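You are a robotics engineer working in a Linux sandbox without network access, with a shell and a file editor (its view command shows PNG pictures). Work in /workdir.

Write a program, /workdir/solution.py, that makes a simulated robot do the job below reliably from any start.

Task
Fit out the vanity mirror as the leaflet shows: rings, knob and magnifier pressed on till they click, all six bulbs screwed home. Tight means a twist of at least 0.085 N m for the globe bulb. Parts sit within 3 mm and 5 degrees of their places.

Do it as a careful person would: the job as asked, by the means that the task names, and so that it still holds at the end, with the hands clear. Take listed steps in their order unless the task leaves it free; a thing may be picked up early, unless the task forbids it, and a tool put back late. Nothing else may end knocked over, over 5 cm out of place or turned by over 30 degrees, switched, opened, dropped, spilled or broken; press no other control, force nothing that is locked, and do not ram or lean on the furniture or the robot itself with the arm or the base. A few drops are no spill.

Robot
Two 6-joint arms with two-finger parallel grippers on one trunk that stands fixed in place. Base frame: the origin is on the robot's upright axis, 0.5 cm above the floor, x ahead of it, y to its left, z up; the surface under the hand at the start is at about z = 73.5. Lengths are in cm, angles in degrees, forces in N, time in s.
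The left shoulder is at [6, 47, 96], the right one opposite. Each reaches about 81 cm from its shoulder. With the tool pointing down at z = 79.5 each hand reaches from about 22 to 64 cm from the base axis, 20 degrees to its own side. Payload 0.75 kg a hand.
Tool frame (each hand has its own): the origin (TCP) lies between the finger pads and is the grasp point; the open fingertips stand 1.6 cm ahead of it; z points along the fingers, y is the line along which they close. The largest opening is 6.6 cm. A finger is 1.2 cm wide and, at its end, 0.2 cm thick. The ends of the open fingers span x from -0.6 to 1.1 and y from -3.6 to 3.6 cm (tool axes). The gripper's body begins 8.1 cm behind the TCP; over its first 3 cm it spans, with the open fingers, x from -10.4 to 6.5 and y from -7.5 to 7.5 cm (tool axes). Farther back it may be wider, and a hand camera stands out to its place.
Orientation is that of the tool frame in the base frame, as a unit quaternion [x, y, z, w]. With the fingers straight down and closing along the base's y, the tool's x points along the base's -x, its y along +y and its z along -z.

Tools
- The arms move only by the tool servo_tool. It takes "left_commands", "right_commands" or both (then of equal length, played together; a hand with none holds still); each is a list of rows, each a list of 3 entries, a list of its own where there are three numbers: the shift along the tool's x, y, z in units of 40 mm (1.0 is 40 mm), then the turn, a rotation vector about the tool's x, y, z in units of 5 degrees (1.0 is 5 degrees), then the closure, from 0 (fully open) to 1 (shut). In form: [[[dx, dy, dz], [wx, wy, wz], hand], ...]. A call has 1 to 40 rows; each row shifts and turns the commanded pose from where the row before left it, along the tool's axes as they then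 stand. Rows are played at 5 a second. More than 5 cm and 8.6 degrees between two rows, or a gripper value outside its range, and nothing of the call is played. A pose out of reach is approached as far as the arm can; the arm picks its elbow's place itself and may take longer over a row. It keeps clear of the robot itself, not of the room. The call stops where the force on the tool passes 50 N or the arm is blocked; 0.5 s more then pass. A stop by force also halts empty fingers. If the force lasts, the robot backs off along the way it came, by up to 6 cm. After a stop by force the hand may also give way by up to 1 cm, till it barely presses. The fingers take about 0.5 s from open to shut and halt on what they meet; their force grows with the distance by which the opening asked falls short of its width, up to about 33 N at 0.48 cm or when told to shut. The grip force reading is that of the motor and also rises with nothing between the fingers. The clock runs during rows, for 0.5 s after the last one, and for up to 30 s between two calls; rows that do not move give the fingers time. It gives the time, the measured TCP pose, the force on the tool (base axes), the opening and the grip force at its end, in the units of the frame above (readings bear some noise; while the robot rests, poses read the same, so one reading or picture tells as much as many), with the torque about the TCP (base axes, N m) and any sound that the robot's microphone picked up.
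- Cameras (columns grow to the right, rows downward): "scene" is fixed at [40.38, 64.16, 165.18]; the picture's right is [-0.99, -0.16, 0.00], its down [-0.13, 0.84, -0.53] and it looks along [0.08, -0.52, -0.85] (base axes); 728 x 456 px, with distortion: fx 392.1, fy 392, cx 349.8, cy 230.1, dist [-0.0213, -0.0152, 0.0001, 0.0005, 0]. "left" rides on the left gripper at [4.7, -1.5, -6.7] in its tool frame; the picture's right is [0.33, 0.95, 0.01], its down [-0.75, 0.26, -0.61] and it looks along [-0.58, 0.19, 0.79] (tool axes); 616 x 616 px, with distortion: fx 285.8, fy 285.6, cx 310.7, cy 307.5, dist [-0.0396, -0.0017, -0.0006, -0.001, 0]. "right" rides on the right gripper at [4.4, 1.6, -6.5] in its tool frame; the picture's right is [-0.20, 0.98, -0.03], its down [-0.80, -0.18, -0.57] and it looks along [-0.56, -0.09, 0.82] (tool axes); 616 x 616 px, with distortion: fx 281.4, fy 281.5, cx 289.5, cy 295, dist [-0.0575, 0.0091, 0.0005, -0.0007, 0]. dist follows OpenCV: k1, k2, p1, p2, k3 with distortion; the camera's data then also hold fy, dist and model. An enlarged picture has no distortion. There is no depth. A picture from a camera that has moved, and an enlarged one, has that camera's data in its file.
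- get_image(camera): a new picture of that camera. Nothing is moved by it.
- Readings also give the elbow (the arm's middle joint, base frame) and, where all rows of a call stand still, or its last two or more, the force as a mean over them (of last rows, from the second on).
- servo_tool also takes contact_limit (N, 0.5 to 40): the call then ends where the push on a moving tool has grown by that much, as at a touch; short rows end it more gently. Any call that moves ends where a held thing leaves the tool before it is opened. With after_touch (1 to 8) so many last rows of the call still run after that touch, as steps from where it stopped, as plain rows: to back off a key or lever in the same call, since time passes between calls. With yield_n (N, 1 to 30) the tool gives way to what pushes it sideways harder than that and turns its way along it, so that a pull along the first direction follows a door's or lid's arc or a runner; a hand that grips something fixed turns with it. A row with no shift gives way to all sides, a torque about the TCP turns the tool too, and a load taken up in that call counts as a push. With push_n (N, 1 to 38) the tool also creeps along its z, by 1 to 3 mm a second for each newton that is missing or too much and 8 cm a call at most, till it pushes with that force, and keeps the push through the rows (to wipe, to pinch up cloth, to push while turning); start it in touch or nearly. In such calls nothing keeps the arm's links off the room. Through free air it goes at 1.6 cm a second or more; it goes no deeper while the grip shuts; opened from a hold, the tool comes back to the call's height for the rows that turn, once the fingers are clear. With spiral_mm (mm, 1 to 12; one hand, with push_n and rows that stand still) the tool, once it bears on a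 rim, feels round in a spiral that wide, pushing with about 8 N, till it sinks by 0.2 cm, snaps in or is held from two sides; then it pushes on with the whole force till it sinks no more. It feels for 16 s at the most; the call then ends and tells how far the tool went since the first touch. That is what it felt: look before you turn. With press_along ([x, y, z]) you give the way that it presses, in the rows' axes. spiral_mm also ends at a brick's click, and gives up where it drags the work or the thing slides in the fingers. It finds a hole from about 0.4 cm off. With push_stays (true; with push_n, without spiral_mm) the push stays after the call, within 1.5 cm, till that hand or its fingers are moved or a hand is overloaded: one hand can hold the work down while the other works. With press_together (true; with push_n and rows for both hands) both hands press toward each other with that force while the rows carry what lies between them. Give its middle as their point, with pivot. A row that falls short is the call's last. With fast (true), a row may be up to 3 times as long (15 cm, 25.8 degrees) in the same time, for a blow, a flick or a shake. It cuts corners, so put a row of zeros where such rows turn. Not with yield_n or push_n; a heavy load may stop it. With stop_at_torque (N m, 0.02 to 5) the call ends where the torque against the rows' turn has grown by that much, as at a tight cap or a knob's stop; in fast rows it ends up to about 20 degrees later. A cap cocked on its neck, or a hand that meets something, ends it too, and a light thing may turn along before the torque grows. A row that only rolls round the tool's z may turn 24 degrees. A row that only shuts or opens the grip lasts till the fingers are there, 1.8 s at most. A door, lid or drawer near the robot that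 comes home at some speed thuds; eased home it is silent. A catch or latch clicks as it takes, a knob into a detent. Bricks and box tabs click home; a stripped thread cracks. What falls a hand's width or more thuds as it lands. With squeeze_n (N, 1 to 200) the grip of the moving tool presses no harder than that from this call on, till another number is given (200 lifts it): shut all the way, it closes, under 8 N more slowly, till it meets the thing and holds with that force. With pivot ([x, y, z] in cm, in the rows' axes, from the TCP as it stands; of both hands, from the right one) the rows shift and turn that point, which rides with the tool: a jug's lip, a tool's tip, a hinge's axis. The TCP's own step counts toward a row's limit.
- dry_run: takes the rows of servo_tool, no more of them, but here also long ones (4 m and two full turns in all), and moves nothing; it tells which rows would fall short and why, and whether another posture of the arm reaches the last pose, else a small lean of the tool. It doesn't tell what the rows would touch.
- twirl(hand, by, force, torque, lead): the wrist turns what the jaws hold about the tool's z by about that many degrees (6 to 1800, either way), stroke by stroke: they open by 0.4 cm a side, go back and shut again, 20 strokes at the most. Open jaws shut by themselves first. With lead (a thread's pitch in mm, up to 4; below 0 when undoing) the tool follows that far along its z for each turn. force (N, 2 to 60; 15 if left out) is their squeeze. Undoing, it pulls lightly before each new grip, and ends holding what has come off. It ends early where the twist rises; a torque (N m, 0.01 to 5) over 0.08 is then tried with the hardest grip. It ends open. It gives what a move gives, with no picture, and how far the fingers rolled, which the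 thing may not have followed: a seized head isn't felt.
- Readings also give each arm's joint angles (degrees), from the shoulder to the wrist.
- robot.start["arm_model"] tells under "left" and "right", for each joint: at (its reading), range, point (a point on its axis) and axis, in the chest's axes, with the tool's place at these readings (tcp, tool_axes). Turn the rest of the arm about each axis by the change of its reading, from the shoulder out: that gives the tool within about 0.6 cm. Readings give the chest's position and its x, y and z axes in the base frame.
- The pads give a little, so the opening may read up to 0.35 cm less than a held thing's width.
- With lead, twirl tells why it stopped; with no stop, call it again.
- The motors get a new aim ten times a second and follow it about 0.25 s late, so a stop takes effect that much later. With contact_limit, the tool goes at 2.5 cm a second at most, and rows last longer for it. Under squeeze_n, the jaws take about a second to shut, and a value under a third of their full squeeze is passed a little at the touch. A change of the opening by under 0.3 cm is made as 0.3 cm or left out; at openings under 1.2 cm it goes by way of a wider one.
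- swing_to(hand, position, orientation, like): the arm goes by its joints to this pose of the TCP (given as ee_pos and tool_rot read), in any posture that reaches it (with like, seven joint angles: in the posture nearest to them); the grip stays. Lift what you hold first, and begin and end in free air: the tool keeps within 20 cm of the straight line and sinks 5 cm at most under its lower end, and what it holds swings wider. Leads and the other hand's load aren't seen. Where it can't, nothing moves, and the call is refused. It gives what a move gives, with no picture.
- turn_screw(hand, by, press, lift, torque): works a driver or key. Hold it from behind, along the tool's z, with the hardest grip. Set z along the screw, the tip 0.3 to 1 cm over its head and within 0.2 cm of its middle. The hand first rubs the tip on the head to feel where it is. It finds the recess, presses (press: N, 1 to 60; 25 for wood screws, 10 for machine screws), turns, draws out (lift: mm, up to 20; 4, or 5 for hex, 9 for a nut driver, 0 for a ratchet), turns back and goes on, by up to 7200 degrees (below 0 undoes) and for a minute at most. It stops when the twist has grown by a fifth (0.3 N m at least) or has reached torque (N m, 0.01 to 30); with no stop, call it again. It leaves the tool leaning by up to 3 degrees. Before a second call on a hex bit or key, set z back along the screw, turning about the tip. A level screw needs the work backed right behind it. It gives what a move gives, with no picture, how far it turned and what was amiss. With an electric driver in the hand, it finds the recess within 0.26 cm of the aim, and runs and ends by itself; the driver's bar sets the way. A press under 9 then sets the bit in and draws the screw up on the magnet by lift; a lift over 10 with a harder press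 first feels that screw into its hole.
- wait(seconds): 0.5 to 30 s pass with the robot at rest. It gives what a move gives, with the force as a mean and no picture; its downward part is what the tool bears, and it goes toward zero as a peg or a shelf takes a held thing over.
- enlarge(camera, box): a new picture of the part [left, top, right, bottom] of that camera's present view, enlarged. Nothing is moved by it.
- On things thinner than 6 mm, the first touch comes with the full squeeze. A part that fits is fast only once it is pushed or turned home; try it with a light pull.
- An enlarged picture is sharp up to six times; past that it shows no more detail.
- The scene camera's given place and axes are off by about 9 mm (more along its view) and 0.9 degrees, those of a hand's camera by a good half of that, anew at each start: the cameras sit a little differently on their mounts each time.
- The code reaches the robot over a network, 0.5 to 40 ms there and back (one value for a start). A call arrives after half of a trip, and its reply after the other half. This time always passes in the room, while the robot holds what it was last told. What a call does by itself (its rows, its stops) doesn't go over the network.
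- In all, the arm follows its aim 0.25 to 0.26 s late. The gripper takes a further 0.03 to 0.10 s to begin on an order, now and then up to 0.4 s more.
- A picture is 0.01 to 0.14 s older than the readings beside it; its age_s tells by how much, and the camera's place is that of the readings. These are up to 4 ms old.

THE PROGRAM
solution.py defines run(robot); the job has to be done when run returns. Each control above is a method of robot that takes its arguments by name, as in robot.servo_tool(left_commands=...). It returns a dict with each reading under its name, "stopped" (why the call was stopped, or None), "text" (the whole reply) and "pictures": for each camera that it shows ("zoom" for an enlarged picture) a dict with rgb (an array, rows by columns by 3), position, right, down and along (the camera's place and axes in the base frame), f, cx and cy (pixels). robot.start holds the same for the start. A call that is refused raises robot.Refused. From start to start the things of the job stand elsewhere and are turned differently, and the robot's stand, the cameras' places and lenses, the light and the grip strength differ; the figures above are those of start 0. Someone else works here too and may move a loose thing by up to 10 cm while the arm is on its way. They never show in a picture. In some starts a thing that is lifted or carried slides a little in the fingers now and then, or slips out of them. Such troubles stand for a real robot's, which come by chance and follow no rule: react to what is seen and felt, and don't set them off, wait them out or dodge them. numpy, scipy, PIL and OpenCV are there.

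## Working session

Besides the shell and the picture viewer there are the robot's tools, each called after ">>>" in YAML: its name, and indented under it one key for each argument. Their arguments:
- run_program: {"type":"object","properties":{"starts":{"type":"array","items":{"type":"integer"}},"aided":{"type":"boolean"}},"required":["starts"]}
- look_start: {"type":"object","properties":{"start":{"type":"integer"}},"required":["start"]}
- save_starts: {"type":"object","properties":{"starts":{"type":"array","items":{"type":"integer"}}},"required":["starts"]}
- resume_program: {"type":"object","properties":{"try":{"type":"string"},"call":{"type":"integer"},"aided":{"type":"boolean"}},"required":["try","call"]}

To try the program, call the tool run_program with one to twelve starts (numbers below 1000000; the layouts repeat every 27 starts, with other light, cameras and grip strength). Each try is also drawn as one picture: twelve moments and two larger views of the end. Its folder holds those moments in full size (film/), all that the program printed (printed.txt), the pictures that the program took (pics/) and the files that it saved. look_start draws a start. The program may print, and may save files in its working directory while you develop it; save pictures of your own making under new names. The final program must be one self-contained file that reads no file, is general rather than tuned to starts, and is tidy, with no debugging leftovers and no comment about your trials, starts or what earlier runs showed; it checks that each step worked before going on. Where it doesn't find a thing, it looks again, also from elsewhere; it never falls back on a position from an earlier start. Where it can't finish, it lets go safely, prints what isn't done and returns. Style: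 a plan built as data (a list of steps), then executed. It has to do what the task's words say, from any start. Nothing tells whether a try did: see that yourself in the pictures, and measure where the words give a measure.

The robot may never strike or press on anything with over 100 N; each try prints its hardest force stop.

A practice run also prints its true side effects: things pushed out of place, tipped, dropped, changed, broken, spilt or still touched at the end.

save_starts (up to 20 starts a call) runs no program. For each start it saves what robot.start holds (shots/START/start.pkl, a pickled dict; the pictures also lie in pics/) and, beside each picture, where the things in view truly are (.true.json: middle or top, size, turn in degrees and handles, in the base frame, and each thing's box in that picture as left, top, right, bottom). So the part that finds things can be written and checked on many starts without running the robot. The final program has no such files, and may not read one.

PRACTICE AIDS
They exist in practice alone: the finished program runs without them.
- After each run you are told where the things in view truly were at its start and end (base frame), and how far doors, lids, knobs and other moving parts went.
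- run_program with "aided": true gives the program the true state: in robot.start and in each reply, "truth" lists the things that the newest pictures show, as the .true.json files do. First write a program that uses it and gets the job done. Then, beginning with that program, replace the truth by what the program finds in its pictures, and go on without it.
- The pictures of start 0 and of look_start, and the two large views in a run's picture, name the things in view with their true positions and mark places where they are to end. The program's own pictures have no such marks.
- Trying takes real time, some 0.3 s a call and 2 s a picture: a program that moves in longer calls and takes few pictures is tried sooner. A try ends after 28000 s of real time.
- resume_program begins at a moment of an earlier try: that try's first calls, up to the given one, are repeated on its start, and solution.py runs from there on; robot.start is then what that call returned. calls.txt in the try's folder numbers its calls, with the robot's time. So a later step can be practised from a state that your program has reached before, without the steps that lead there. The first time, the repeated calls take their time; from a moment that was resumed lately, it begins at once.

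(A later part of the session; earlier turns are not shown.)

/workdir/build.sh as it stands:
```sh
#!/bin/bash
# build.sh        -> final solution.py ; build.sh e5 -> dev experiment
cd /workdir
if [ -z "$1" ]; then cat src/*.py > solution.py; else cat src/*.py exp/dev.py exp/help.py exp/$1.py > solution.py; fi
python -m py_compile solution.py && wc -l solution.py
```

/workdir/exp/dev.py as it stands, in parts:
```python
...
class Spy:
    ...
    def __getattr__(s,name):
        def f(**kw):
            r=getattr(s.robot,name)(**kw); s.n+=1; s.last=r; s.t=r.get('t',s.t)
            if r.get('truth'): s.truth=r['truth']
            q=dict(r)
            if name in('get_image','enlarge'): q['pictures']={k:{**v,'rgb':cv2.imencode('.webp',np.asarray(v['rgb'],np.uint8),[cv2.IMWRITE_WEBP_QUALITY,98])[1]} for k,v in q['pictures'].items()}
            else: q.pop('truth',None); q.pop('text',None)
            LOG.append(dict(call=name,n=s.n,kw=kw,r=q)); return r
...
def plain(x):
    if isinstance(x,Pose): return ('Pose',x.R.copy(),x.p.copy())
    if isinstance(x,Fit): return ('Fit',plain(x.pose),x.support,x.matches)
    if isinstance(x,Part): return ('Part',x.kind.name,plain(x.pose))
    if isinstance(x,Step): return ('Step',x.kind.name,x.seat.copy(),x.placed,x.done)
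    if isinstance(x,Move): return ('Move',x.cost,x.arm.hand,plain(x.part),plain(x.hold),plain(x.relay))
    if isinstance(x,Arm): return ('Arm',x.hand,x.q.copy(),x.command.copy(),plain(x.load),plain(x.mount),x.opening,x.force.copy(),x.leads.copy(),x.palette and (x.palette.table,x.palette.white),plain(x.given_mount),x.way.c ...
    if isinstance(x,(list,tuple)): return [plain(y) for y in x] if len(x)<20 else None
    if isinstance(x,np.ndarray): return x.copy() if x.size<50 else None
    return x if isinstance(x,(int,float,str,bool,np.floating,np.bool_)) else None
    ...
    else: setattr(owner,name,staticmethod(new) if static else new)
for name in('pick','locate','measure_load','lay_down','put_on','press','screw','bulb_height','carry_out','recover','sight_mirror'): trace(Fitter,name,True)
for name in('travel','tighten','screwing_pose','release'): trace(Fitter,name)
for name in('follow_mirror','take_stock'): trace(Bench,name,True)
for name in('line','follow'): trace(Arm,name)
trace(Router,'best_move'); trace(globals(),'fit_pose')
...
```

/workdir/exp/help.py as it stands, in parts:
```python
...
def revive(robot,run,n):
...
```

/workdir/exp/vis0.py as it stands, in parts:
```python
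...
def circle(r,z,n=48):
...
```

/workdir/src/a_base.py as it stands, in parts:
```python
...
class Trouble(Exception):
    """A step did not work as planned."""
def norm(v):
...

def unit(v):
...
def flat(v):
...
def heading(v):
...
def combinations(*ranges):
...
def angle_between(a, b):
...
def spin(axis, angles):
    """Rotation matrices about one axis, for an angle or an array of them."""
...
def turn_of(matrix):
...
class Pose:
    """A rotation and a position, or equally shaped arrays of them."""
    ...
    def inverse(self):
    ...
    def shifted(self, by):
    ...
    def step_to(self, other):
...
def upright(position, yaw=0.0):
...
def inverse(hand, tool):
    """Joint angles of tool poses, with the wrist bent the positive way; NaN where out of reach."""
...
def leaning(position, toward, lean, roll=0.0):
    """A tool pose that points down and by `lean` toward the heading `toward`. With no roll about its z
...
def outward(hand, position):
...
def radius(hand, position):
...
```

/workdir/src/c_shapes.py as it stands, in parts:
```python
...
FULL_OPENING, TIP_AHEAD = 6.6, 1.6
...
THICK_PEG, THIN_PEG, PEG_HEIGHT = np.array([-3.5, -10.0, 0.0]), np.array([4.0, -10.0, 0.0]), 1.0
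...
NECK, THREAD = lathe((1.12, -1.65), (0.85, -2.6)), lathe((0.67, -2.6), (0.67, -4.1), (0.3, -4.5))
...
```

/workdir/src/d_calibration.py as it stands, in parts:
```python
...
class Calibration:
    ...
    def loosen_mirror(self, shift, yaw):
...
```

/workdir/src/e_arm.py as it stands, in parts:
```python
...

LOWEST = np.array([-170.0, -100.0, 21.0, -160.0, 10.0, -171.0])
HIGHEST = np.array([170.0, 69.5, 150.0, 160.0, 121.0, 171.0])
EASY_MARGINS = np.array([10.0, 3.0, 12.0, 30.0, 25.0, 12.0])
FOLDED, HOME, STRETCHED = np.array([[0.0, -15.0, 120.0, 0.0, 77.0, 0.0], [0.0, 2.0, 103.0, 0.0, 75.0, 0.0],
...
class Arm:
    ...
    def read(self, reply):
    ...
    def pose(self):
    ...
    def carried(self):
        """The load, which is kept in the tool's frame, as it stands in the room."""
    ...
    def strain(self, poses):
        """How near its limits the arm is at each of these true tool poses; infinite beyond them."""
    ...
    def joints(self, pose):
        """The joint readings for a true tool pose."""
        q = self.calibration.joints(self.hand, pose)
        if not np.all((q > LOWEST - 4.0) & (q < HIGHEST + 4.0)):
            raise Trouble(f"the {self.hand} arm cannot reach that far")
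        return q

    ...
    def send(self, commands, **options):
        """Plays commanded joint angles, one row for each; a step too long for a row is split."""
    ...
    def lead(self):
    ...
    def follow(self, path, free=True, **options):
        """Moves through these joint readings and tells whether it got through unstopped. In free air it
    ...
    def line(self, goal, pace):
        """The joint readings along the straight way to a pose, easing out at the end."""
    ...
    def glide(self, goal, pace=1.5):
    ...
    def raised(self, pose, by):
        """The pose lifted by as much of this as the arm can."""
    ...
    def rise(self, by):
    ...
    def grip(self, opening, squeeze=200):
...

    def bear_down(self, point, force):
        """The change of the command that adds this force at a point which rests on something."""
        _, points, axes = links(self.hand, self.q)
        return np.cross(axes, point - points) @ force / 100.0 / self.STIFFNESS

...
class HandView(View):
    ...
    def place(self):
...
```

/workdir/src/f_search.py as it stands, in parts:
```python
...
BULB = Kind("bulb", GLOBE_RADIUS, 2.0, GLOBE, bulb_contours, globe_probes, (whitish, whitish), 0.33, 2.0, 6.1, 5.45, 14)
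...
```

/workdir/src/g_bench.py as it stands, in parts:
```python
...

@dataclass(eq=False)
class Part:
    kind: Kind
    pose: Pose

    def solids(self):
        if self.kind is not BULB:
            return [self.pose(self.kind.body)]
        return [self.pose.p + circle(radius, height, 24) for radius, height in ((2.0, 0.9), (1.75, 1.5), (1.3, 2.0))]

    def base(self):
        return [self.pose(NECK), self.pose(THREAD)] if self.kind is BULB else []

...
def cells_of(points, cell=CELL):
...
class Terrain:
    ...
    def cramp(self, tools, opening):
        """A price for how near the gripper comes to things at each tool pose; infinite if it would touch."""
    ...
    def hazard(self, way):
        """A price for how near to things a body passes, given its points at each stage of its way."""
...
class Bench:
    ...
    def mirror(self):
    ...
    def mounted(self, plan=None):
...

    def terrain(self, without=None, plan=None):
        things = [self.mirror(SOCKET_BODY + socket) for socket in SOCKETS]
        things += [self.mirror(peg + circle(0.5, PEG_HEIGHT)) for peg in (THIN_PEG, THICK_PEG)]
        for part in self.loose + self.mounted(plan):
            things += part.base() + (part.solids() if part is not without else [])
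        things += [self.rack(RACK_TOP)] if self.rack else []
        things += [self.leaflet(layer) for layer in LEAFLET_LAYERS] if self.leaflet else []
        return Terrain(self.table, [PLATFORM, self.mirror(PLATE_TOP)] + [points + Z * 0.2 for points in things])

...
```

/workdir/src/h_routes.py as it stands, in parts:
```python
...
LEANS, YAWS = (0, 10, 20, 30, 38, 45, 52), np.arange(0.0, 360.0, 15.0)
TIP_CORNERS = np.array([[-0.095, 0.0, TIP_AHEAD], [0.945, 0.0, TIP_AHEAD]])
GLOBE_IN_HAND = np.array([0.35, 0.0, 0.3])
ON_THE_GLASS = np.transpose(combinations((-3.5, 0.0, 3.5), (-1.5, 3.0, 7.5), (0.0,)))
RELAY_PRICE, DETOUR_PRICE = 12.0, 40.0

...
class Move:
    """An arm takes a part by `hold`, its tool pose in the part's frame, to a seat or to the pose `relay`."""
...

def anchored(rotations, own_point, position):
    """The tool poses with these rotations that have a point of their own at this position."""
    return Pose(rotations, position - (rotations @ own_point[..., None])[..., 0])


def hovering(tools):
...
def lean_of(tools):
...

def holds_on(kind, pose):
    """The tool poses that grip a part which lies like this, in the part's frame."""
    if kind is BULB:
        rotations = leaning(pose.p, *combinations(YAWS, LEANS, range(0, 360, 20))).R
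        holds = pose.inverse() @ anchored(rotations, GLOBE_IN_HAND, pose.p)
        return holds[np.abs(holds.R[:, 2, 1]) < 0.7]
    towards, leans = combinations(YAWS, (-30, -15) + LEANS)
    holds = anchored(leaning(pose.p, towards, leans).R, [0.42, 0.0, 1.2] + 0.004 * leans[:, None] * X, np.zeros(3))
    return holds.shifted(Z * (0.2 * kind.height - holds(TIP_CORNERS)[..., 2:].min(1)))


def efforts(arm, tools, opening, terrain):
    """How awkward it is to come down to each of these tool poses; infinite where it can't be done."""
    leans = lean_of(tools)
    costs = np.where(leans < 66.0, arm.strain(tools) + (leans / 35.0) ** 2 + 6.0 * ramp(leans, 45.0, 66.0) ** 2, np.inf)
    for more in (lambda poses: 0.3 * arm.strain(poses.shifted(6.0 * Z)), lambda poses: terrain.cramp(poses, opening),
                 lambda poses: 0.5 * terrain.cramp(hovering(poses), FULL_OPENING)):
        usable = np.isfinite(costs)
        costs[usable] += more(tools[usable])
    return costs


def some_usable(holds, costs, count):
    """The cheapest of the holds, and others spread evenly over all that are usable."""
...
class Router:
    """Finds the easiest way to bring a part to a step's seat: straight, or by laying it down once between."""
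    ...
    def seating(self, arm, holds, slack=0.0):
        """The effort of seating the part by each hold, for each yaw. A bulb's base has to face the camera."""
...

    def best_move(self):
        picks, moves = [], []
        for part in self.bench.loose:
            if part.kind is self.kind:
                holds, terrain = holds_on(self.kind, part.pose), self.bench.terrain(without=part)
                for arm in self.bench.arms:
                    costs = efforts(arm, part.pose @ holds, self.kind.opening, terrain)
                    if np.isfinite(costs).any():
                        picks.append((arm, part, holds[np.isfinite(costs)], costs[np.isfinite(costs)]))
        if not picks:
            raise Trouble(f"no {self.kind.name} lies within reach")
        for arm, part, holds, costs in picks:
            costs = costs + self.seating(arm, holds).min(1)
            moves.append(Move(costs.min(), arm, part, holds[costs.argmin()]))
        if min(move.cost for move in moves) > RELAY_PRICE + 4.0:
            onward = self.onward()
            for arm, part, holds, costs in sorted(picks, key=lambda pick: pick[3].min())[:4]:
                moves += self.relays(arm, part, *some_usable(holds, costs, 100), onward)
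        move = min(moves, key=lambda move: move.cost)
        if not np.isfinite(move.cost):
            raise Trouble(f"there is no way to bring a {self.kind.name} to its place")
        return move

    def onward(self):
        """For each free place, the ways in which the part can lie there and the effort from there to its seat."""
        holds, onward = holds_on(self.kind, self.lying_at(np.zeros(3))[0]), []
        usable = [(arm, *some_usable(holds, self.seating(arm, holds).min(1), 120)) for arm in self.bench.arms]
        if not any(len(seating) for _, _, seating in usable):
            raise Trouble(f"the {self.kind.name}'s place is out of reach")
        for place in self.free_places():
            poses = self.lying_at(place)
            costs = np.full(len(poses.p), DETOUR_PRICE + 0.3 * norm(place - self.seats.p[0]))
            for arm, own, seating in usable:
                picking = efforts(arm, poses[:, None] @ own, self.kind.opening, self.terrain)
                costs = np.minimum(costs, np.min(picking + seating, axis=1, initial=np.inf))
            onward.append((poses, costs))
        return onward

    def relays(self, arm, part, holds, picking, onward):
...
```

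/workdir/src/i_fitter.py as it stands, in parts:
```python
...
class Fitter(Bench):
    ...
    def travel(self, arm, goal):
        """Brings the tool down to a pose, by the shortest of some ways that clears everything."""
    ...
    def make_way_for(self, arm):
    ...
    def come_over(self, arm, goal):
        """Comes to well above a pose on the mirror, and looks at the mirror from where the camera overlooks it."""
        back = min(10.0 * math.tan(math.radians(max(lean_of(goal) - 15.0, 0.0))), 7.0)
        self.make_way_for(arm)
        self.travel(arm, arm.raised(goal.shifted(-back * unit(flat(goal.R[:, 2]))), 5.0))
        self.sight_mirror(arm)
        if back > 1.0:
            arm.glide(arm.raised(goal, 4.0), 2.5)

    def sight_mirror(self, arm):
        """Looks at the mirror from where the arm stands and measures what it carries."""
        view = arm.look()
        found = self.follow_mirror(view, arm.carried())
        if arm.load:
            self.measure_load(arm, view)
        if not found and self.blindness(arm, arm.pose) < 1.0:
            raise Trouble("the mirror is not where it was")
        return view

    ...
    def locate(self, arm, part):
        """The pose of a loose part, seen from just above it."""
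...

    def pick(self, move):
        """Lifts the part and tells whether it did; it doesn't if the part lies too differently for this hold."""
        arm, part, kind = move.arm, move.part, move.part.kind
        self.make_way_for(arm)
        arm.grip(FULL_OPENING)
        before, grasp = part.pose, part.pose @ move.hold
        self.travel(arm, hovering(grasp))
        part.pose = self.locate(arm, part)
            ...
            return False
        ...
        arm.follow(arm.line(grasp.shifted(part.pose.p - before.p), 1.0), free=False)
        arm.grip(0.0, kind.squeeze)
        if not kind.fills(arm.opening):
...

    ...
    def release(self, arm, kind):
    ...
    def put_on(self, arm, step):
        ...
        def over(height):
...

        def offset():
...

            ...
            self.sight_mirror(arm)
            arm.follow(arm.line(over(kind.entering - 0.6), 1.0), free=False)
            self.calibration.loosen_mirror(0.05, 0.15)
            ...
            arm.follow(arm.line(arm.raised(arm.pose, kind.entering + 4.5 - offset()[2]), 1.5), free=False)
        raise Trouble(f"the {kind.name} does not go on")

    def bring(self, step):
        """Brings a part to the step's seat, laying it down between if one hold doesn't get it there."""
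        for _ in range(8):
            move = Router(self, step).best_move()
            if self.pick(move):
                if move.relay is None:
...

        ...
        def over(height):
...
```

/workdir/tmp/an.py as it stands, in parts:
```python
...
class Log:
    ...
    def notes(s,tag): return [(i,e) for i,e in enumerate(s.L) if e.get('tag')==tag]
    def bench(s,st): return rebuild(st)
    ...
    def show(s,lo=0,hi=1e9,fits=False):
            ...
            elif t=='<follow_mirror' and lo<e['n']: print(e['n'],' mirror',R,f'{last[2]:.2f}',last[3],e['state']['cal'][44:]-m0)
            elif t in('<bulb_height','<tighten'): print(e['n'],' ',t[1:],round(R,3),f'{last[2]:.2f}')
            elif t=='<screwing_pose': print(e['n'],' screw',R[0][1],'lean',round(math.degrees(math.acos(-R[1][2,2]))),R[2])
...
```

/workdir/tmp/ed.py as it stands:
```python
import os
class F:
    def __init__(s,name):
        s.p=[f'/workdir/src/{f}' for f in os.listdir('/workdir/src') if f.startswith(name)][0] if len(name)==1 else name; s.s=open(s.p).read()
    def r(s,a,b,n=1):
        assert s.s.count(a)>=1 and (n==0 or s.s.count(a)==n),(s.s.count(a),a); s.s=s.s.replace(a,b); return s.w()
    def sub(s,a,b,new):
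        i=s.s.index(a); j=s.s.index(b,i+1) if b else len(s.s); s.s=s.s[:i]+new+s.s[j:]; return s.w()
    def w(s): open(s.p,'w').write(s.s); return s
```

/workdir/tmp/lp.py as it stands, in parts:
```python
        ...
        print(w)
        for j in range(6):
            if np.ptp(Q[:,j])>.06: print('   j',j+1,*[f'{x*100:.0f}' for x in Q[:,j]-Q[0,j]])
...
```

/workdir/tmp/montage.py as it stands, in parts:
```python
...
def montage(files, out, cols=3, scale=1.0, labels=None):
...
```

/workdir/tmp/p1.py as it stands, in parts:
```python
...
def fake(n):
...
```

View /workdir/tmp/m0.png

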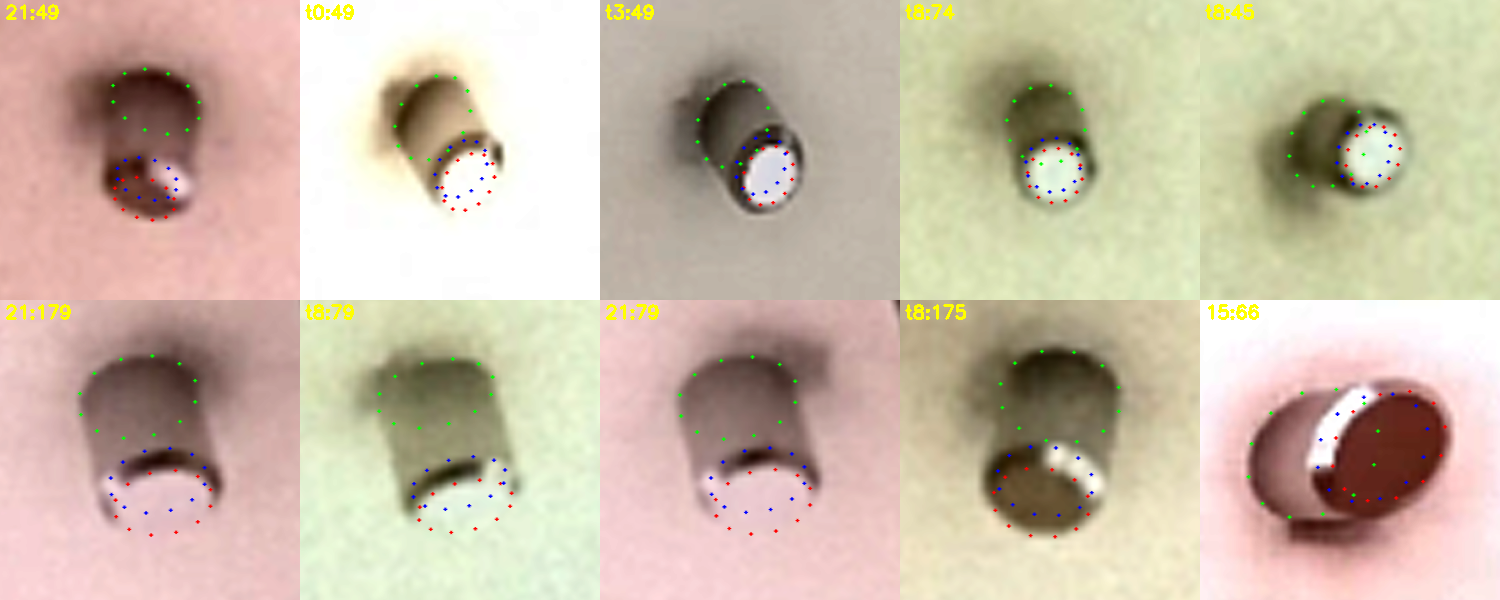

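```bash
cd /workdir
cat > exp/e16.py <<'E'
def main(robot):
    f=revive(robot,'022_start0',105); robot.n=106; a=f.arms[1]; a.read(robot.start); a.closure=1.; seat=f.mirror(THICK_PEG)
    def rep(tag): print(tag,(a.carried().pose.p-seat)@spin(Z,outward(a.hand,seat))*10,a.force,a.q)
    rep('before')
    r=robot.servo_tool(right_commands=[[[0,0,0],[0,0,0],1.]]*3,push_n=10,spiral_mm=4,press_along=list(-a.pose.R[2])); a.read(r); rep('after')
    print({k:v for k,v in r.items() if not k.startswith(('left','right','chest')) and k not in('truth','pictures','text')}); print([l for l in r['text'].split('\n') if not l.startswith(('left','right_','chest'))])
    a.command=a.q+a.lead(); f.calibration.loosen_mirror(.1,.3); m=f.mirror; f.sight_mirror(a); print(m.step_to(f.mirror)); seat=f.mirror(THICK_PEG); rep('seen')
    a.send([a.command]*3); rep('rest')
E
./build.sh e16
```

```text
1975 solution.py
```

>>> resume_program:
  try: "022_start0"
  call: 106
  aided: true

```text
start 0: the program ran to its end; ended at 175 s after 3 calls; force stops 0; side effects: van spot is still touched; picture: runs/024_start0/film.png
truly, at the start (base frame, cm): vanity mirror middle [52.8, 6.6, 75.6], turned -102.0 degrees; trim ring middle [57.7, -17.8, 74.1], turned -90.0 degrees; trim ring middle [45.6, -36.5, 74.1], turned -11.0 degrees; trim ring middle [43.1, -25.7, 74.1], turned 157.0 degrees; trim ring middle [53.0, -21.4, 74.1], turned -124.0 degrees; trim ring middle [39.3, -32.5, 74.1], turned -60.0 degrees; trim ring middle [55.7, -27.3, 74.1], turned -63.0 degrees; globe bulb middle [72.1, 27.9, 75.0], turned 75.0 degrees; globe bulb middle [53.3, 42.5, 75.0], turned 165.0 degrees; globe bulb middle [64.2, 41.4, 75.7], turned -163.0 degrees; globe bulb middle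 [70.6, 37.9, 75.1], turned 17.0 degrees; globe bulb middle [46.0, 49.2, 75.1], turned 26.0 degrees; globe bulb middle [42.7, 36.5, 75.0], turned 148.0 degrees; dimmer knob middle [55.4, -37.0, 74.3], turned 28.0 degrees; magnifying mirror middle [63.7, -22.7, 74.2], turned 172.0 degrees; bulb rack middle [55.9, 32.2, 74.5], turned 86.0 degrees
truly, at the end (base frame, cm): vanity mirror middle [52.8, 6.6, 75.6], turned -102.0 degrees; trim ring middle [57.7, -17.8, 74.1], turned -90.0 degrees; trim ring middle [45.6, -36.5, 74.1], turned -11.0 degrees; trim ring middle [43.1, -25.7, 74.1], turned 157.0 degrees; trim ring middle [53.0, -21.4, 74.1], turned -124.0 degrees; trim ring middle [39.3, -32.5, 74.1], turned -60.0 degrees; trim ring middle [55.7, -27.3, 74.1], turned -63.0 degrees; globe bulb middle [72.1, 27.9, 75.0], turned 75.0 degrees; globe bulb middle [53.3, 42.5, 75.0], turned 165.0 degrees; globe bulb middle [64.2, 41.4, 75.7], turned -163.0 degrees; globe bulb middle [70.6, 37.9, 75.1], turned 17.0 degrees; globe bulb middle [46.0, 49.2, 75.1], turned 26.0 degrees; globe bulb middle [42.7, 36.5, 75.0], turned 148.0 degrees; dimmer knob middle [42.1, 4.8, 76.9], turned -73.0 degrees; magnifying mirror middle [43.7, 12.1, 76.9], turned 157.0 degrees; bulb rack middle [55.9, 32.2, 74.5], turned 86.0 degrees
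before [ 1.15 -0.23  7.98] [-12.7 -19.3   6.6] [55.82 62.87 45.5   4.22 35.31  0.92]
after [1.   0.14 0.88] [-2.15 -3.77  8.45] [55.85 62.18 49.29  4.59 30.17  0.9 ]
{'stopped': 'stopped in row 3 (right hand): it sank and bears again, or is held from two sides; the commanded pose is now the measured one', 't': 173.9, 'the right tool went since the first touch': [-0.08, -0.09, -0.7], 'stopped in row 3 (right hand)': 'it sank and bears again, or is held from two sides; the commanded pose is now the measured one'}
['t: 173.9', "right joints allow a turn about the tool's z of: [170.0, -170.0]", 'the right tool went since the first touch: [-0.08, -0.09, -0.7]', 'stopped in row 3 (right hand): it sank and bears again, or is held from two sides; the commanded pose is now the measured one']
[ 0.02  0.03 -0.01  0.    0.    0.05]
seen [-0.92 -0.24  1.62] [-2.15 -3.77  8.45] [55.85 62.17 49.3   4.6  30.2   0.88]
rest [-0.82 -0.26  1.66] [-4.   -6.15  8.45] [55.85 62.18 49.28  4.58 30.18  0.91]
calls 109 pics 1 t 175 cpu 0
```

```bash
cd /workdir && cat > tmp/map.py <<'E'
NOSHOW=1
exec(open('/workdir/tmp/an.py').read())
def topmap(B,extra=()):
    T=B.terrain(); h=T.layers[...,0]-B.table; im=cv2.applyColorMap(np.uint8(np.clip(np.sqrt(np.maximum(h,0))*55,0,255)),cv2.COLORMAP_JET)
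    e=cv2.resize(cv2.morphologyEx(B.on_table,cv2.MORPH_GRADIENT,np.ones((2,2))),None,fx=2,fy=2)>0; im[e]=255
    for P,c in extra:
        for u in cells_of(P,.25).reshape(-1,2): cv2.circle(im,(int(u[1]),int(u[0])),0,c,-1)
    return im[::-1,::-1][40:,40:-40].copy()
def state_at(G,n): return G.bench(next(x['state'] for x in G.L[::-1] if x.get('state') and x['n']<=n))
E
cat > tmp/d1.py <<'E'
exec(open('/workdir/tmp/map.py').read())
G=Log('022_start3'); n=[e['n'] for i,e in G.notes('!best_move')]; print(n); B=state_at(G,n[0]); print('leaflet',B.leaflet.p,heading(B.leaflet.R[:,0]))
for part in B.loose:
    holds,T=holds_on(part.kind,part.pose),B.terrain(without=part); a=B.arms[0]; tools=part.pose@holds
    r=np.isfinite(a.strain(tools)); r2=r&np.isfinite(a.strain(tools.shifted(6*Z))); c=r2&np.isfinite(T.cramp(tools,BULB.opening)); h=c&np.isfinite(T.cramp(hovering(tools),6.6))
    print(part.pose.p,round(radius('left',part.pose.p),1),part.pose.R[:,2],r.sum(),r2.sum(),c.sum(),h.sum())
cv2.imwrite('tmp/m1.png',cv2.resize(topmap(B),None,fx=1.4,fy=1.4)); im=cv2.imread('shots/3/pics/000_scene.png'); montage([cv2.imread('tmp/m1.png'),im],'tmp/m0.png',2,1,['',''])
E
rm tmp/m0.png; python tmp/d1.py
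```

```text
[735, 776, 814, 852, 890, 928, 966, 1004, 1042, 1080, 1118, 1156]
leaflet [ 74.5  -19.5   73.94] 4.0
[63.4  15.93 75.79] 65.3 [0.17 0.96 0.21] 324 322 0 0
[74.95 22.65 75.84] 73.1 [-0.49  0.85  0.21] 15 15 0 0
[68.48 10.33 75.86] 72.4 [0.3  0.93 0.21] 16 16 0 0
```

View /workdir/tmp/m0.png

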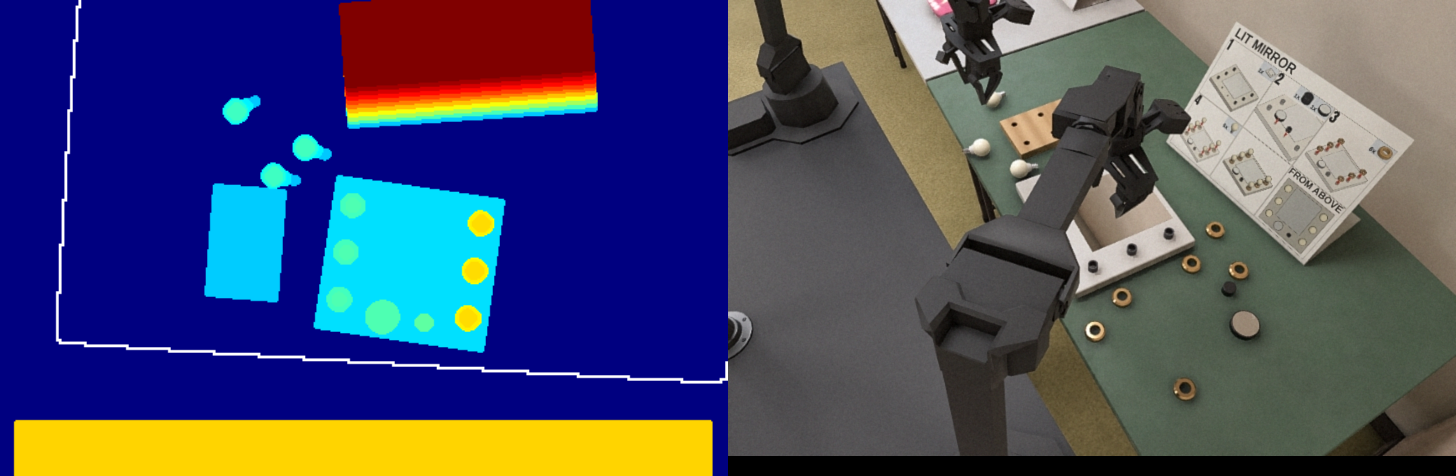

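>>> save_starts:
  starts: [57,84,111,138,77,104,54,81,66,93]

```text
shots/57: start.pkl, pics/000_scene.true.json, pics/000_right.true.json, pics/000_left.true.json
shots/84: start.pkl, pics/000_scene.true.json, pics/000_right.true.json, pics/000_left.true.json
shots/111: start.pkl, pics/000_scene.true.json, pics/000_right.true.json, pics/000_left.true.json
shots/138: start.pkl, pics/000_scene.true.json, pics/000_right.true.json, pics/000_left.true.json
shots/77: start.pkl, pics/000_scene.true.json, pics/000_right.true.json, pics/000_left.true.json
shots/104: start.pkl, pics/000_scene.true.json, pics/000_right.true.json, pics/000_left.true.json
shots/54: start.pkl, pics/000_scene.true.json, pics/000_right.true.json, pics/000_left.true.json
shots/81: start.pkl, pics/000_scene.true.json, pics/000_right.true.json, pics/000_left.true.json
shots/66: start.pkl, pics/000_scene.true.json, pics/000_right.true.json, pics/000_left.true.json
shots/93: start.pkl, pics/000_scene.true.json, pics/000_right.true.json, pics/000_left.true.json
```

```bash
cd /workdir && cat > tmp/tr.py <<'E'
import json,glob
def truth(n):
    T=[]
    for f in sorted(glob.glob(f'/workdir/shots/{n}/pics/*.true.json')):
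        U=json.load(open(f)); U=U if isinstance(U,list) else U.get('things',U)
        for t in U:
            if not any(t['name']==u['name'] and t['centre']==u['centre'] for u in T): T.append(t)
    return T
E
python - <<'E'
exec(open('/workdir/tmp/tr.py').read())
for n in (3,57,84,111,138,23,77,104,0,54,81,12,66,93):
    T=truth(n); print(n,n%27,*sorted(f"({t['centre'][0]:.0f},{t['centre'][1]:.0f},{t['yaw']:.0f})" for t in T if t['name']=='globe bulb'),[t['centre'][:2] for t in T if t['name'] in('vanity mirror','bulb rack')])
E
```

```text
3 3 (34,23,66) (41,12,-101) (46,36,-74) (64,14,167) (69,9,170) (76,21,-152) [[48.3, -8.1], [52.1, 20.9]]
57 3 (34,23,66) (41,12,-101) (46,36,-74) (64,14,166) (69,9,170) (76,21,-152) [[48.3, -8.1], [52.1, 20.9]]
84 3 (35,23,66) (40,12,-101) (46,36,-74) (63,15,167) (69,10,170) (76,22,-152) [[48.3, -8.1], [52.1, 20.9]]
111 3 (35,23,66) (41,12,-101) (46,36,-74) (63,15,163) (69,9,170) (76,21,-152) [[48.3, -8.1], [52.1, 20.9]]
138 3 (35,23,66) (43,11,-101) (46,36,-74) (63,14,168) (68,8,170) (76,20,-152) [[48.3, -8.1], [52.1, 20.9]]
23 23 (32,32,-97) (36,38,149) (45,26,160) (45,40,24) (62,26,55) (62,35,32) [[48.3, 4.7], [44.8, 29.2]]
77 23 (32,32,-97) (36,38,149) (45,26,160) (45,37,34) (62,26,55) (63,35,32) [[48.3, 4.7], [44.8, 29.2]]
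104 23 (32,32,-97) (36,38,149) (45,26,160) (45,41,25) (62,26,55) (63,35,32) [[48.3, 4.7], [44.8, 29.2]]
0 0 (43,36,148) (46,49,26) (53,42,165) (64,41,-163) (71,38,17) (72,28,75) [[52.8, 6.6], [55.9, 32.2]]
54 0 (44,37,135) (46,49,26) (54,44,165) (64,41,-164) (71,38,17) (73,28,75) [[52.8, 6.6], [55.9, 32.2]]
81 0 (43,37,134) (46,49,26) (54,44,165) (64,41,-164) (71,38,17) (73,28,75) [[52.8, 6.6], [55.9, 32.2]]
12 12 (26,19,157) (28,12,-177) (30,33,15) (45,11,70) (59,13,-91) (61,27,109) [[43.3, -9.2], [39.3, 18.9]]
66 12 (25,19,157) (28,10,-177) (30,33,15) (45,11,72) (59,13,-91) (60,27,109) [[43.3, -9.2], [39.3, 18.9]]
93 12 (26,19,157) (28,12,-177) (30,33,15) (45,11,71) (59,13,-91) (60,27,109) [[43.3, -9.2], [39.3, 18.9]]
```

```bash
cd /workdir && cat > tmp/d2.py <<'E'
exec(open('/workdir/tmp/map.py').read())
for run in sys.argv[1:]:
    G=Log(run); last=None
    for i,e in enumerate(G.L):
        if e.get('tag','').startswith('!') and e['n']!=last and 'does not go on' not in e['error']:
            last=e['n']; m=next(x for x in G.L[i::-1] if x.get('tag')=='<best_move')['result']; r=next(G.calls[k]['r'] for k in range(last,0,-1) if 'left_ee_pos' in G.calls[k]['r'])
            print(run,e['n'],e['tag'],e['error'][:60],f'| move {m[1]:.1f}',m[2],m[3][2][2].round(),'q',np.delete(r[m[2]+'_joint angles'],2).round())
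E
python tmp/d2.py 022_start0 022_start21 022_start8 | cut -c1-200; python tmp/an.py 022_start0 1090 1108 | grep -v mirror| cut -c1-120; python tmp/an.py 022_start21 300 330 | grep -v mirror| cut -c1-120; python tmp/an.py 022_start21 740 1400 | grep "screw\|height\|tighten\|stopped" | cut -c1-80 | sed 's/np.float64//g; s/  */ /g; s/bulb_height/h/' | tr '\n' ';'
```

```text
022_start0 289 !locate the magnifier is no longer where it was | move 3.4 right [ 49. -46.  74.] q [ 11.  54.  62. -17.  99. 156.]
022_start0 791 !travel the left arm cannot reach that far | move 10.5 left [46. 49. 75.] q [  6.  32.  96. -15.  66. -44.]
022_start0 1106 !put_on the bulb sits badly in the fingers | move 11.1 left [64. 43. 75.] q [-8. 47. 71. 48. 54. 87.]
022_start21 312 !locate the ring is no longer where it was | move 17.3 right [ 45. -36.  74.] q [  14.   30.   98.    1.   60. -157.]
022_start21 767 !travel the left arm cannot reach that far | move 9.0 left [33. 21. 76.] q [40. 38. 87.  9. 83. 30.]
022_start21 827 !travel the left arm cannot reach that far | move 9.2 left [37. 45. 76.] q [  2.  29. 104.   5.  75.  23.]
022_start8 92 !best_move no magnifier lies within reach | move 0.9 right [28.  6. 75.] q [61. 60. 35. -5. 85. 41.]
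      304 None snap
306 == ring [11.6  9. ] t 432
306 move 17.3 right [ 45.   -36.    73.75] lean 10 relay [50.43 -3.01 76.35]
312 !locate the ring is no longer where it was
312   recover
740 h 4.607 0.98; 746 stopped in row 15 (right hand): the held thing left the tool; the comm;748 tighten 0.384 0.98;754 h 4.598 0.98;898 screw right lean 50 [(-18.0), (18.0)];910 h 5.386 0.93;947 h 4.989 0.88;976 h 4.704 0.88;989 h 4.621 0.95;1010 tighten 0.402 0.95;1016 h 4.545 0.93;1042 screw left lean 40 [(-24.0), (24.0)];1050 h 5.419 0.78;1076 h 4.899 0.82; 1079 stopped in row 12 (left hand): the held thing left the tool; the comm;1085 h 4.865 0.86;1102 h 4.641 0.80; 1111 stopped in row 13 (left hand): the held thing left the tool; the comm;1114 tighten 0.271 0.80;1120 h 4.562 0.86;1160 screw left lean 15 [(-168.0), (168.0)];1168 h 5.445 0.92;1179 h 4.926 0.96;1189 h 4.591 0.98;1196 tighten 0.179 0.98;1202 h 4.602 0.98;1242 screw left lean 0 [(-168.0), (168.0)];1250 h 5.448 0.98;1261 h 4.941 1.00;1271 h 4.616 0.96;1278 tighten 0.35 0.96;1284 h 4.633 0.92;1326 screw left lean 0 [(-168.0), (168.0)];1334 h 5.434 0.94;1345 h 4.931 0.92;1355 h 4.624 0.94;1363 tighten 0.229 0.94;1369 h 4.628 0.92;Traceback (most recent call last):
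  File "/workdir/tmp/an.py", line 37, in <module>
    G=Log(sys.argv[1]); G.show(*map(int,sys.argv[2:4]))
                        ~~~~~~^^^^^^^^^^^^^^^^^^^^^^^^^
  File "/workdir/tmp/an.py", line 33, in show
    elif t in('<bulb_height','<tighten'): print(e['n'],' ',t[1:],round(R,3),f'{last[2]:.2f}')
                                                                               ^^^^
UnboundLocalError: cannot access local variable 'last' where it is not associated with a value
```

```bash
cd /workdir && cat tmp/p1.py && python - <<'E'
import sys; sys.argv=['x']
exec(open('/workdir/tmp/map.py').read())
G=Log('022_start0')
for n in range(245,335):
    e=G.calls[n]
    if e['call']=='get_image': print(n,[t['centre'][:2] for t in e['r']['truth'] if 'magn' in t['name']],end=' ')
E
```

```text
exec(open('tmp/off.py').read())
src=open('tmp/r1.py').read(); exec(src[src.index('def truth'):src.index('if __name__')])
def fake(n):
    T=truth(n); m=[t for t in T if t['name']=='vanity mirror']
    if not m: return None
    B=Bench.__new__(Bench); B.calibration=Calibration(); B.arms=[]
    for h in SIDE:
        a=Arm.__new__(Arm); a.hand=h; a.calibration=B.calibration; B.arms.append(a)
    B.calibration.place_mirror(upright(np.add(m[0]['centre'],[0,0,.5]),m[0]['yaw']),[1,1,1,1])
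    B.loose=[]; B.leaflet=None; B.plan=[]
    for t in T:
        if t['name'] in NAMES:
            P=truepose(t)
            if NAMES[t['name']] is BULB and t['tilt']<5: P=upright(P.p)
            B.loose.append(Part(NAMES[t['name']],P))
    r=[t for t in T if t['name']=='bulb rack'][0]; B.rack=upright([*r['centre'][:2],B.table],r['yaw'])
    B.on_table=np.zeros(CHART_SIZE,np.uint8); paint(B.on_table,np.transpose(combinations((27,80),(-52,55))),1)
    return B
def steps(B):
    hand=min(SIDE,key=lambda h:sum(radius(h,p.pose.p) for p in B.loose if p.kind is BULB))
    S=sorted(SOCKETS,key=lambda s:-radius(hand,B.mirror(s)))
    return [Step(KNOB,THIN_PEG),Step(MAGNIFIER,THICK_PEG)]+[Step(k,s) for k in (RING,BULB) for s in S]
def simulate(B):
    B.plan=steps(B); out=[]
    for s in B.plan:
        txt=s.kind.name[0].upper()
        try:
            for k in range(4):
                r=Router(B,s); m=r.best_move(); L=lean_of(m.part.pose@m.hold)
                if m.relay is None:
                    c=r.seating(m.arm,m.hold[None])[0]; txt+=f"{m.arm.hand[0]}{L:.0f}/{lean_of(r.seats[c.argmin()]@m.hold):.0f}:{m.cost:.0f}"
                    B.loose.remove(m.part); s.placed=s.done=True; break
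                txt+=f"{m.arm.hand[0]}{L:.0f}{'g' if m.relay.p[2]>B.table+2.3 else 't'}:{m.cost:.0f}>"; m.part.pose=m.relay
        except Trouble as e: txt+='!!'+str(e)[:12]
        out.append(txt)
    return ' '.join(out)
if __name__=='__main__':
  for n in map(int,sys.argv[1:]) if sys.argv[1:] else range(27):
    B=fake(n)
    if B: t0=time.time(); s=simulate(B); print(n,len([1 for p in B.loose]),round(time.time()-t0),s,flush=True)
252 [[48.4, -45.3]] 254 [[48.4, -45.3]] 256 [[48.4, -45.3]] 258 [[48.4, -45.3]] 260 [[48.4, -45.3]] 262 [[48.4, -45.3]] 264 [[48.4, -45.3]] 266 [[48.4, -45.3]] 269 [[48.4, -45.3]] 271 [[48.4, -45.3]] 273 [[48.4, -45.3]] 275 [[48.4, -45.3]] 277 [[48.4, -45.3]] 279 [[48.4, -45.3]] 281 [[48.4, -45.3]] 283 [[48.4, -45.3]] 289 [[40.5, -42.3]] 299 [[40.5, -42.3]] 301 [[40.5, -42.3]] 303 [[40.5, -42.3]] 305 [[40.5, -42.3]] 307 [[40.5, -42.3]] 309 [[40.5, -42.3]] 311 [[40.5, -42.3]] 313 [[40.5, -42.3]] 316 [[40.5, -42.3]] 318 [[40.5, -42.3]] 320 [[40.5, -42.3]] 322 [[40.5, -42.3]] 324 [[40.5, -42.3]] 326 [[40.5, -42.3]] 328 [[40.5, -42.3]] 330 [[40.5, -42.3]] 
```

```bash
cd /workdir && python - <<'E'
exec(open('/workdir/tmp/ed.py').read())
e=F('e')
e.r("LOWEST = np.array([-170.0, -100.0, 21.0,","LOWEST = np.array([-170.0, -100.0, 25.0,")
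e.r("EASY_MARGINS = np.array([10.0, 3.0, 12.0, 30.0, 25.0, 12.0])","EASY_MARGINS, SPARE_MARGINS = np.array([[10.0, 3.0, 12.0, 30.0, 25.0, 12.0], [4.0, 4.0, 13.0, 10.0, 7.0, 8.0]])")
e.r("(q > LOWEST - 4.0) & (q < HIGHEST + 4.0)","(q > LOWEST - SPARE_MARGINS) & (q < HIGHEST + SPARE_MARGINS)")
e.r('''    def bear_down(''','''    def feel_round(self):
        """Bears down and feels round in a spiral till what the fingers hold sinks into place."""
        rows = [[[0.0, 0.0, 0.0], [0.0, 0.0, 0.0], self.closure]] * 3
        self.read(self.robot.servo_tool(**{f"{self.hand}_commands": rows}, push_n=9, spiral_mm=4,
                                        press_along=list(-self.pose.R[2])))
        self.command = self.q.copy()

    def bear_down(''')
g=F('g')
g.r('''            things += part.base() + (part.solids() if part is not without else [])
''','''            things += part.base(0.6) if part is without else part.base() + part.solids()
''')
g.r('''    def base(self):
        return [self.pose(NECK), self.pose(THREAD)] if self.kind is BULB else []''','''    def base(self, girth=1.0):
        return [self.pose(points * [girth, girth, 1.0]) for points in (NECK, THREAD) if self.kind is BULB]''')
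g.r('''    def terrain(self, without=None, plan=None):
''','''    def terrain(self, without=None, plan=None, loose=None):
        """The terrain as it is, or with another plan or other loose parts. Of the part `without`, which is to
        be gripped, only the core of a bulb's base counts."""
''').r("        for part in self.loose + self.mounted(plan):\n            things","        for part in (self.loose if loose is None else loose) + self.mounted(plan):\n            things")
h=F('h')
h.r("GLOBE_IN_HAND = np.array([0.35, 0.0, 0.3])\n","")
h.r("RELAY_PRICE, DETOUR_PRICE = 12.0, 40.0","RELAY_PRICE, DETOUR_PRICE = 6.0, 40.0")
h.r('''def anchored(''','''@dataclass
class Nudge:
    """An arm's fingertips go along `way` and push a bulb's base round, so that it comes to lie at `pose`."""
    cost: float
    arm: Arm
    part: Part
    way: Pose
    pose: Pose


def anchored(''')
h.sub("def holds_on(","def efforts(",'''def holds_on(kind, pose, stretch=0.0):
    """The tool poses that grip a part which lies like this, in the part's frame. With `stretch` they take it
    that much nearer to the fingertips and may lean more."""
    leans = LEANS + (59,) * (stretch > 0.0)
    if kind is BULB:
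        rotations = leaning(pose.p, *combinations(YAWS, leans, range(0, 360, 20))).R
        holds = pose.inverse() @ anchored(rotations, np.array([0.35, 0.0, 0.3 + stretch]), pose.p)
        return holds[np.abs(holds.R[:, 2, 1]) < 0.7]
    towards, leans = combinations(YAWS, (-30, -15) + leans)
    holds = anchored(leaning(pose.p, towards, leans).R, [0.42, 0.0, 1.2] + 0.004 * leans[:, None] * X, np.zeros(3))
    return holds.shifted(Z * ((0.2 + 0.3 * stretch) * kind.height - holds(TIP_CORNERS)[..., 2:].min(1)))


''')
h.sub("    def best_move(","    def onward(",'''    def picks_of(self, part, loose=None):
        """For each arm that can take the part, its usable holds and their efforts."""
        terrain, picks = self.bench.terrain(without=part, loose=loose), []
        for arm in self.bench.arms:
            for stretch in (0.0, 0.65):
                holds = holds_on(self.kind, part.pose, stretch)
                costs = efforts(arm, part.pose @ holds, self.kind.opening, terrain) + 5.0 * stretch
                if np.isfinite(costs).any():
                    picks.append((arm, part, holds[np.isfinite(costs)], costs[np.isfinite(costs)]))
                    break
        return picks

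    def best_move(self):
        parts, moves = [part for part in self.bench.loose if part.kind is self.kind], []
        picks = [pick for part in parts for pick in self.picks_of(part)]
        for arm, part, holds, costs in picks:
            costs = costs + self.seating(arm, holds).min(1)
            moves.append(Move(costs.min(), arm, part, holds[costs.argmin()]))
        if picks and min(move.cost for move in moves) > RELAY_PRICE + 3.0:
            onward = self.onward()
            for arm, part, holds, costs in sorted(picks, key=lambda pick: pick[3].min())[:4]:
                moves += self.relays(arm, part, *some_usable(holds, costs, 100), onward)
        if self.kind is BULB and not any(np.isfinite(move.cost) for move in moves):
            moves = [nudge for part in parts for nudge in self.nudges(part)]
        if not any(np.isfinite(move.cost) for move in moves):
            raise Trouble(f"no {self.kind.name} lies where it can be taken")
        return min(moves, key=lambda move: move.cost)

    def nudges(self, part):
        """The ways to turn a bulb on the spot so that it can be gripped."""
        others, nudges = [other for other in self.bench.loose if other is not part], []
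        terrain, base = self.bench.terrain(loose=others), heading(-part.pose.R[:, 2])
        rotations = leaning(np.zeros(3), *combinations(YAWS, LEANS + (59, 65), (0, 90, 180, 270))).R
        for angle in (-90.0, -65.0, -50.0, -35.0, 35.0, 50.0, 65.0, 90.0):
            turned = Part(BULB, Pose(spin(Z, angle) @ part.pose.R, part.pose.p))
            picking = min((pick[3].min() for pick in self.picks_of(turned, others + [turned])), default=np.inf)
            picking += terrain.hazard(turned.pose(THREAD)[None] + Z * 1.5)
            tips = upright(part.pose.p, base + np.sign(angle) * np.linspace(-34.0, abs(angle) - 14.0, 6))([3.8, 0.0, -1.2])
            ways = anchored(rotations[:, None], TIP_CORNERS.mean(0), tips)
            ways = Pose(np.broadcast_to(ways.R, ways.p.shape + (3,)), ways.p)
            for arm in self.bench.arms:
                costs = efforts(arm, ways[:, 0], 0.0, self.terrain) + efforts(arm, ways, 0.0, terrain).max(1)
                nudges.append(Nudge(picking + costs.min(), arm, part, ways[costs.argmin()], turned.pose))
        return nudges

''')
i=F('i')
i.sub("        back = min(10.0","    def sight_mirror(",'''        back = -unit(flat(goal.R[:, 2])) * min(10.0 * math.tan(math.radians(max(lean_of(goal) - 15.0, 0.0))), 7.0)
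        lookouts = [arm.raised(goal.shifted(share * back), 5.0) for share in (1.0, 0.5, 0.0)]
        self.make_way_for(arm)
        self.travel(arm, min(lookouts, key=lambda pose: np.isinf(arm.strain(pose)) or pose.p[2] < lookouts[-1].p[2] - 0.5))
        self.sight_mirror(arm)
        if norm(flat(arm.pose.p - goal.p)) > 1.0:
            arm.glide(arm.raised(goal, 4.0), 2.5)

''')
i.sub("    def pick(","        arm.grip(0.0, kind.squeeze)",'''    def approach(self, arm, part, tool):
        """Hovers over a tool pose at a loose part and looks. Tells whether the part lies about as expected."""
        before = part.pose
        self.make_way_for(arm)
        arm.grip(FULL_OPENING)
        self.travel(arm, hovering(tool))
        part.pose = self.locate(arm, part)
        return norm(part.pose.p - before.p) < 0.7 and angle_between(part.pose.R[:, 2], before.R[:, 2]) < 9.0

    def nudge(self, move):
        arm, part, before = move.arm, move.part, move.part.pose
        if self.approach(arm, part, move.way[0]):
            way = move.way.shifted(part.pose.p - before.p)
            arm.grip(0.0, 5)
            arm.follow(arm.line(way[0], 1.0), free=False)
            arm.follow([arm.joints(way[k]) for k in np.repeat(range(1, len(way.p)), 3)], free=False)
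            arm.rise(5.0)
            part.pose = Pose(move.pose.R, part.pose.p)

    def pick(self, move):
        """Lifts the part and tells whether it did; it doesn't if the part lies too differently for this hold."""
        arm, part, kind = move.arm, move.part, move.part.kind
        before, grasp = part.pose, part.pose @ move.hold
        if not self.approach(arm, part, grasp):
            return False
        arm.grip(kind.opening)
        arm.follow(arm.line(grasp.shifted(part.pose.p - before.p), 1.0), free=False)
''')
i.sub("            arm.follow(arm.line(over(kind.entering - 0.6)","        raise Trouble(f\"the {kind.name} does not go on",'''            arm.follow(arm.line(over(kind.entering - 0.5), 1.0), free=False)
            if offset()[2] < kind.entering - 0.28:
                arm.follow(arm.line(over(kind.resting - 0.2), 0.5), free=False)
            if kind is not BULB and offset()[2] > kind.resting + 0.25:
                arm.feel_round()
                self.calibration.loosen_mirror(0.1, 0.3)
            self.calibration.loosen_mirror(0.05, 0.15)
            if offset()[2] < kind.resting + 0.5:
                self.sight_mirror(arm)
            if offset()[2] < kind.resting + 0.35 and norm(offset()[:2]) < 0.4:
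                step.placed = True
                self.release(arm, kind)
                step.done = kind is not BULB and self.clicked
                return
            arm.follow(arm.line(arm.raised(arm.pose, kind.entering + 4.5 - offset()[2]), 1.5), free=False)
''')
i.r('''        for _ in range(8):
            move = Router(self, step).best_move()
            if self.pick(move):''','''        for _ in range(10):
            move = Router(self, step).best_move()
            if isinstance(move, Nudge):
                self.nudge(move)
            elif self.pick(move):''')
d=F('/workdir/exp/dev.py')
d.r("    if isinstance(x,Arm):","    if isinstance(x,Nudge): return ('Nudge',x.cost,x.arm.hand,plain(x.part),plain(x.part.pose.inverse()@x.way[0]),plain(x.pose))\n    if isinstance(x,Arm):").r("'recover','sight_mirror')","'recover','sight_mirror','nudge')").r("('line','follow')","('line','follow','feel_round')").r("WEBP_QUALITY,98","WEBP_QUALITY,92")
p=F('/workdir/tmp/p1.py')
p.r("a.calibration=B.calibration;","a.calibration=B.calibration; a.mount=MOUNT[h];").r("def fake(n):","MOUNT={'left':Pose(np.array([[.33,.95,.01],[-.75,.26,-.61],[-.58,.19,.79]]).T,np.array([4.7,-1.5,-6.7])),'right':Pose(np.array([[-.2,.98,-.03],[-.8,-.18,-.57],[-.56,-.09,.82]]).T,np.array([4.4,1.6,-6.5]))}\ndef fake(n):")
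p.r("r=Router(B,s); m=r.best_move(); L=","r=Router(B,s); m=r.best_move()\n                if isinstance(m,Nudge): txt+=f'N{m.arm.hand[0]}{lean_of(m.way[0]):.0f}@{turn_of(m.pose.R@m.part.pose.R.T)[2]:.0f}:{m.cost:.0f}>'; m.part.pose=m.pose; continue\n                L=").r("range(4)","range(6)")
E
python tmp/p1.py 3 57 138 2>&1 | cut -c1-500 | tail -12; cat > tmp/d3.py <<'E'
exec(open('/workdir/tmp/map.py').read())
G=Log('022_start3'); B=state_at(G,735); st=[s for s in B.plan if not s.placed][0]; r=Router(B,st)
for p in B.loose:
    print(p.pose.p,[(x[0].hand,len(x[3]),round(x[3].min(),1)) for x in r.picks_of(p)],[(n.arm.hand[0],round(turn_of(n.pose.R@p.pose.R.T)[2]),round(float(lean_of(n.way[0]))),round(float(n.cost))) for n in r.nudges(p) if np.isfinite(n.cost)])
E
python tmp/d3.py | cut -c1-300
```

```text
3 2 7 Kr0/0:1 Mr0/0:0 Rr0/0:1 Rr0/0:1 Rr0/0:1 Rr45/45:6 Rr30/30:3 Rr15/15:2 Bl20g:11>r38/40:4 Bl20g:13>r30/53:5 Bl10t:12>l30/48:4 Bl52t:31>l38/40:4 B!!no bulb lies B!!no bulb lies
57 2 7 Kr0/0:1 Mr0/0:0 Rr0/0:1 Rr0/0:1 Rr0/0:1 Rr45/45:6 Rr30/30:3 Rr15/15:2 Bl20g:11>r38/40:4 Bl30g:13>r38/40:4 Bl20/53:12 Bl52t:24>l38/40:4 B!!no bulb lies B!!no bulb lies
138 2 8 Kr0/0:1 Mr0/0:0 Rr0/0:1 Rr0/0:1 Rr0/0:1 Rr45/45:6 Rr30/30:3 Rr15/15:2 Bl20g:11>r38/40:4 Bl30g:12>r38/40:4 Bl0t:15>l30/48:4 BNl30@35:22>l20t:16>l38/40:4 B!!no bulb lies B!!no bulb lies
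[63.4  15.93 75.79] [('left', 1, np.float64(10.6))] []
[74.95 22.65 75.84] [('left', 1, np.float64(14.5))] []
[68.48 10.33 75.86] [] []
```

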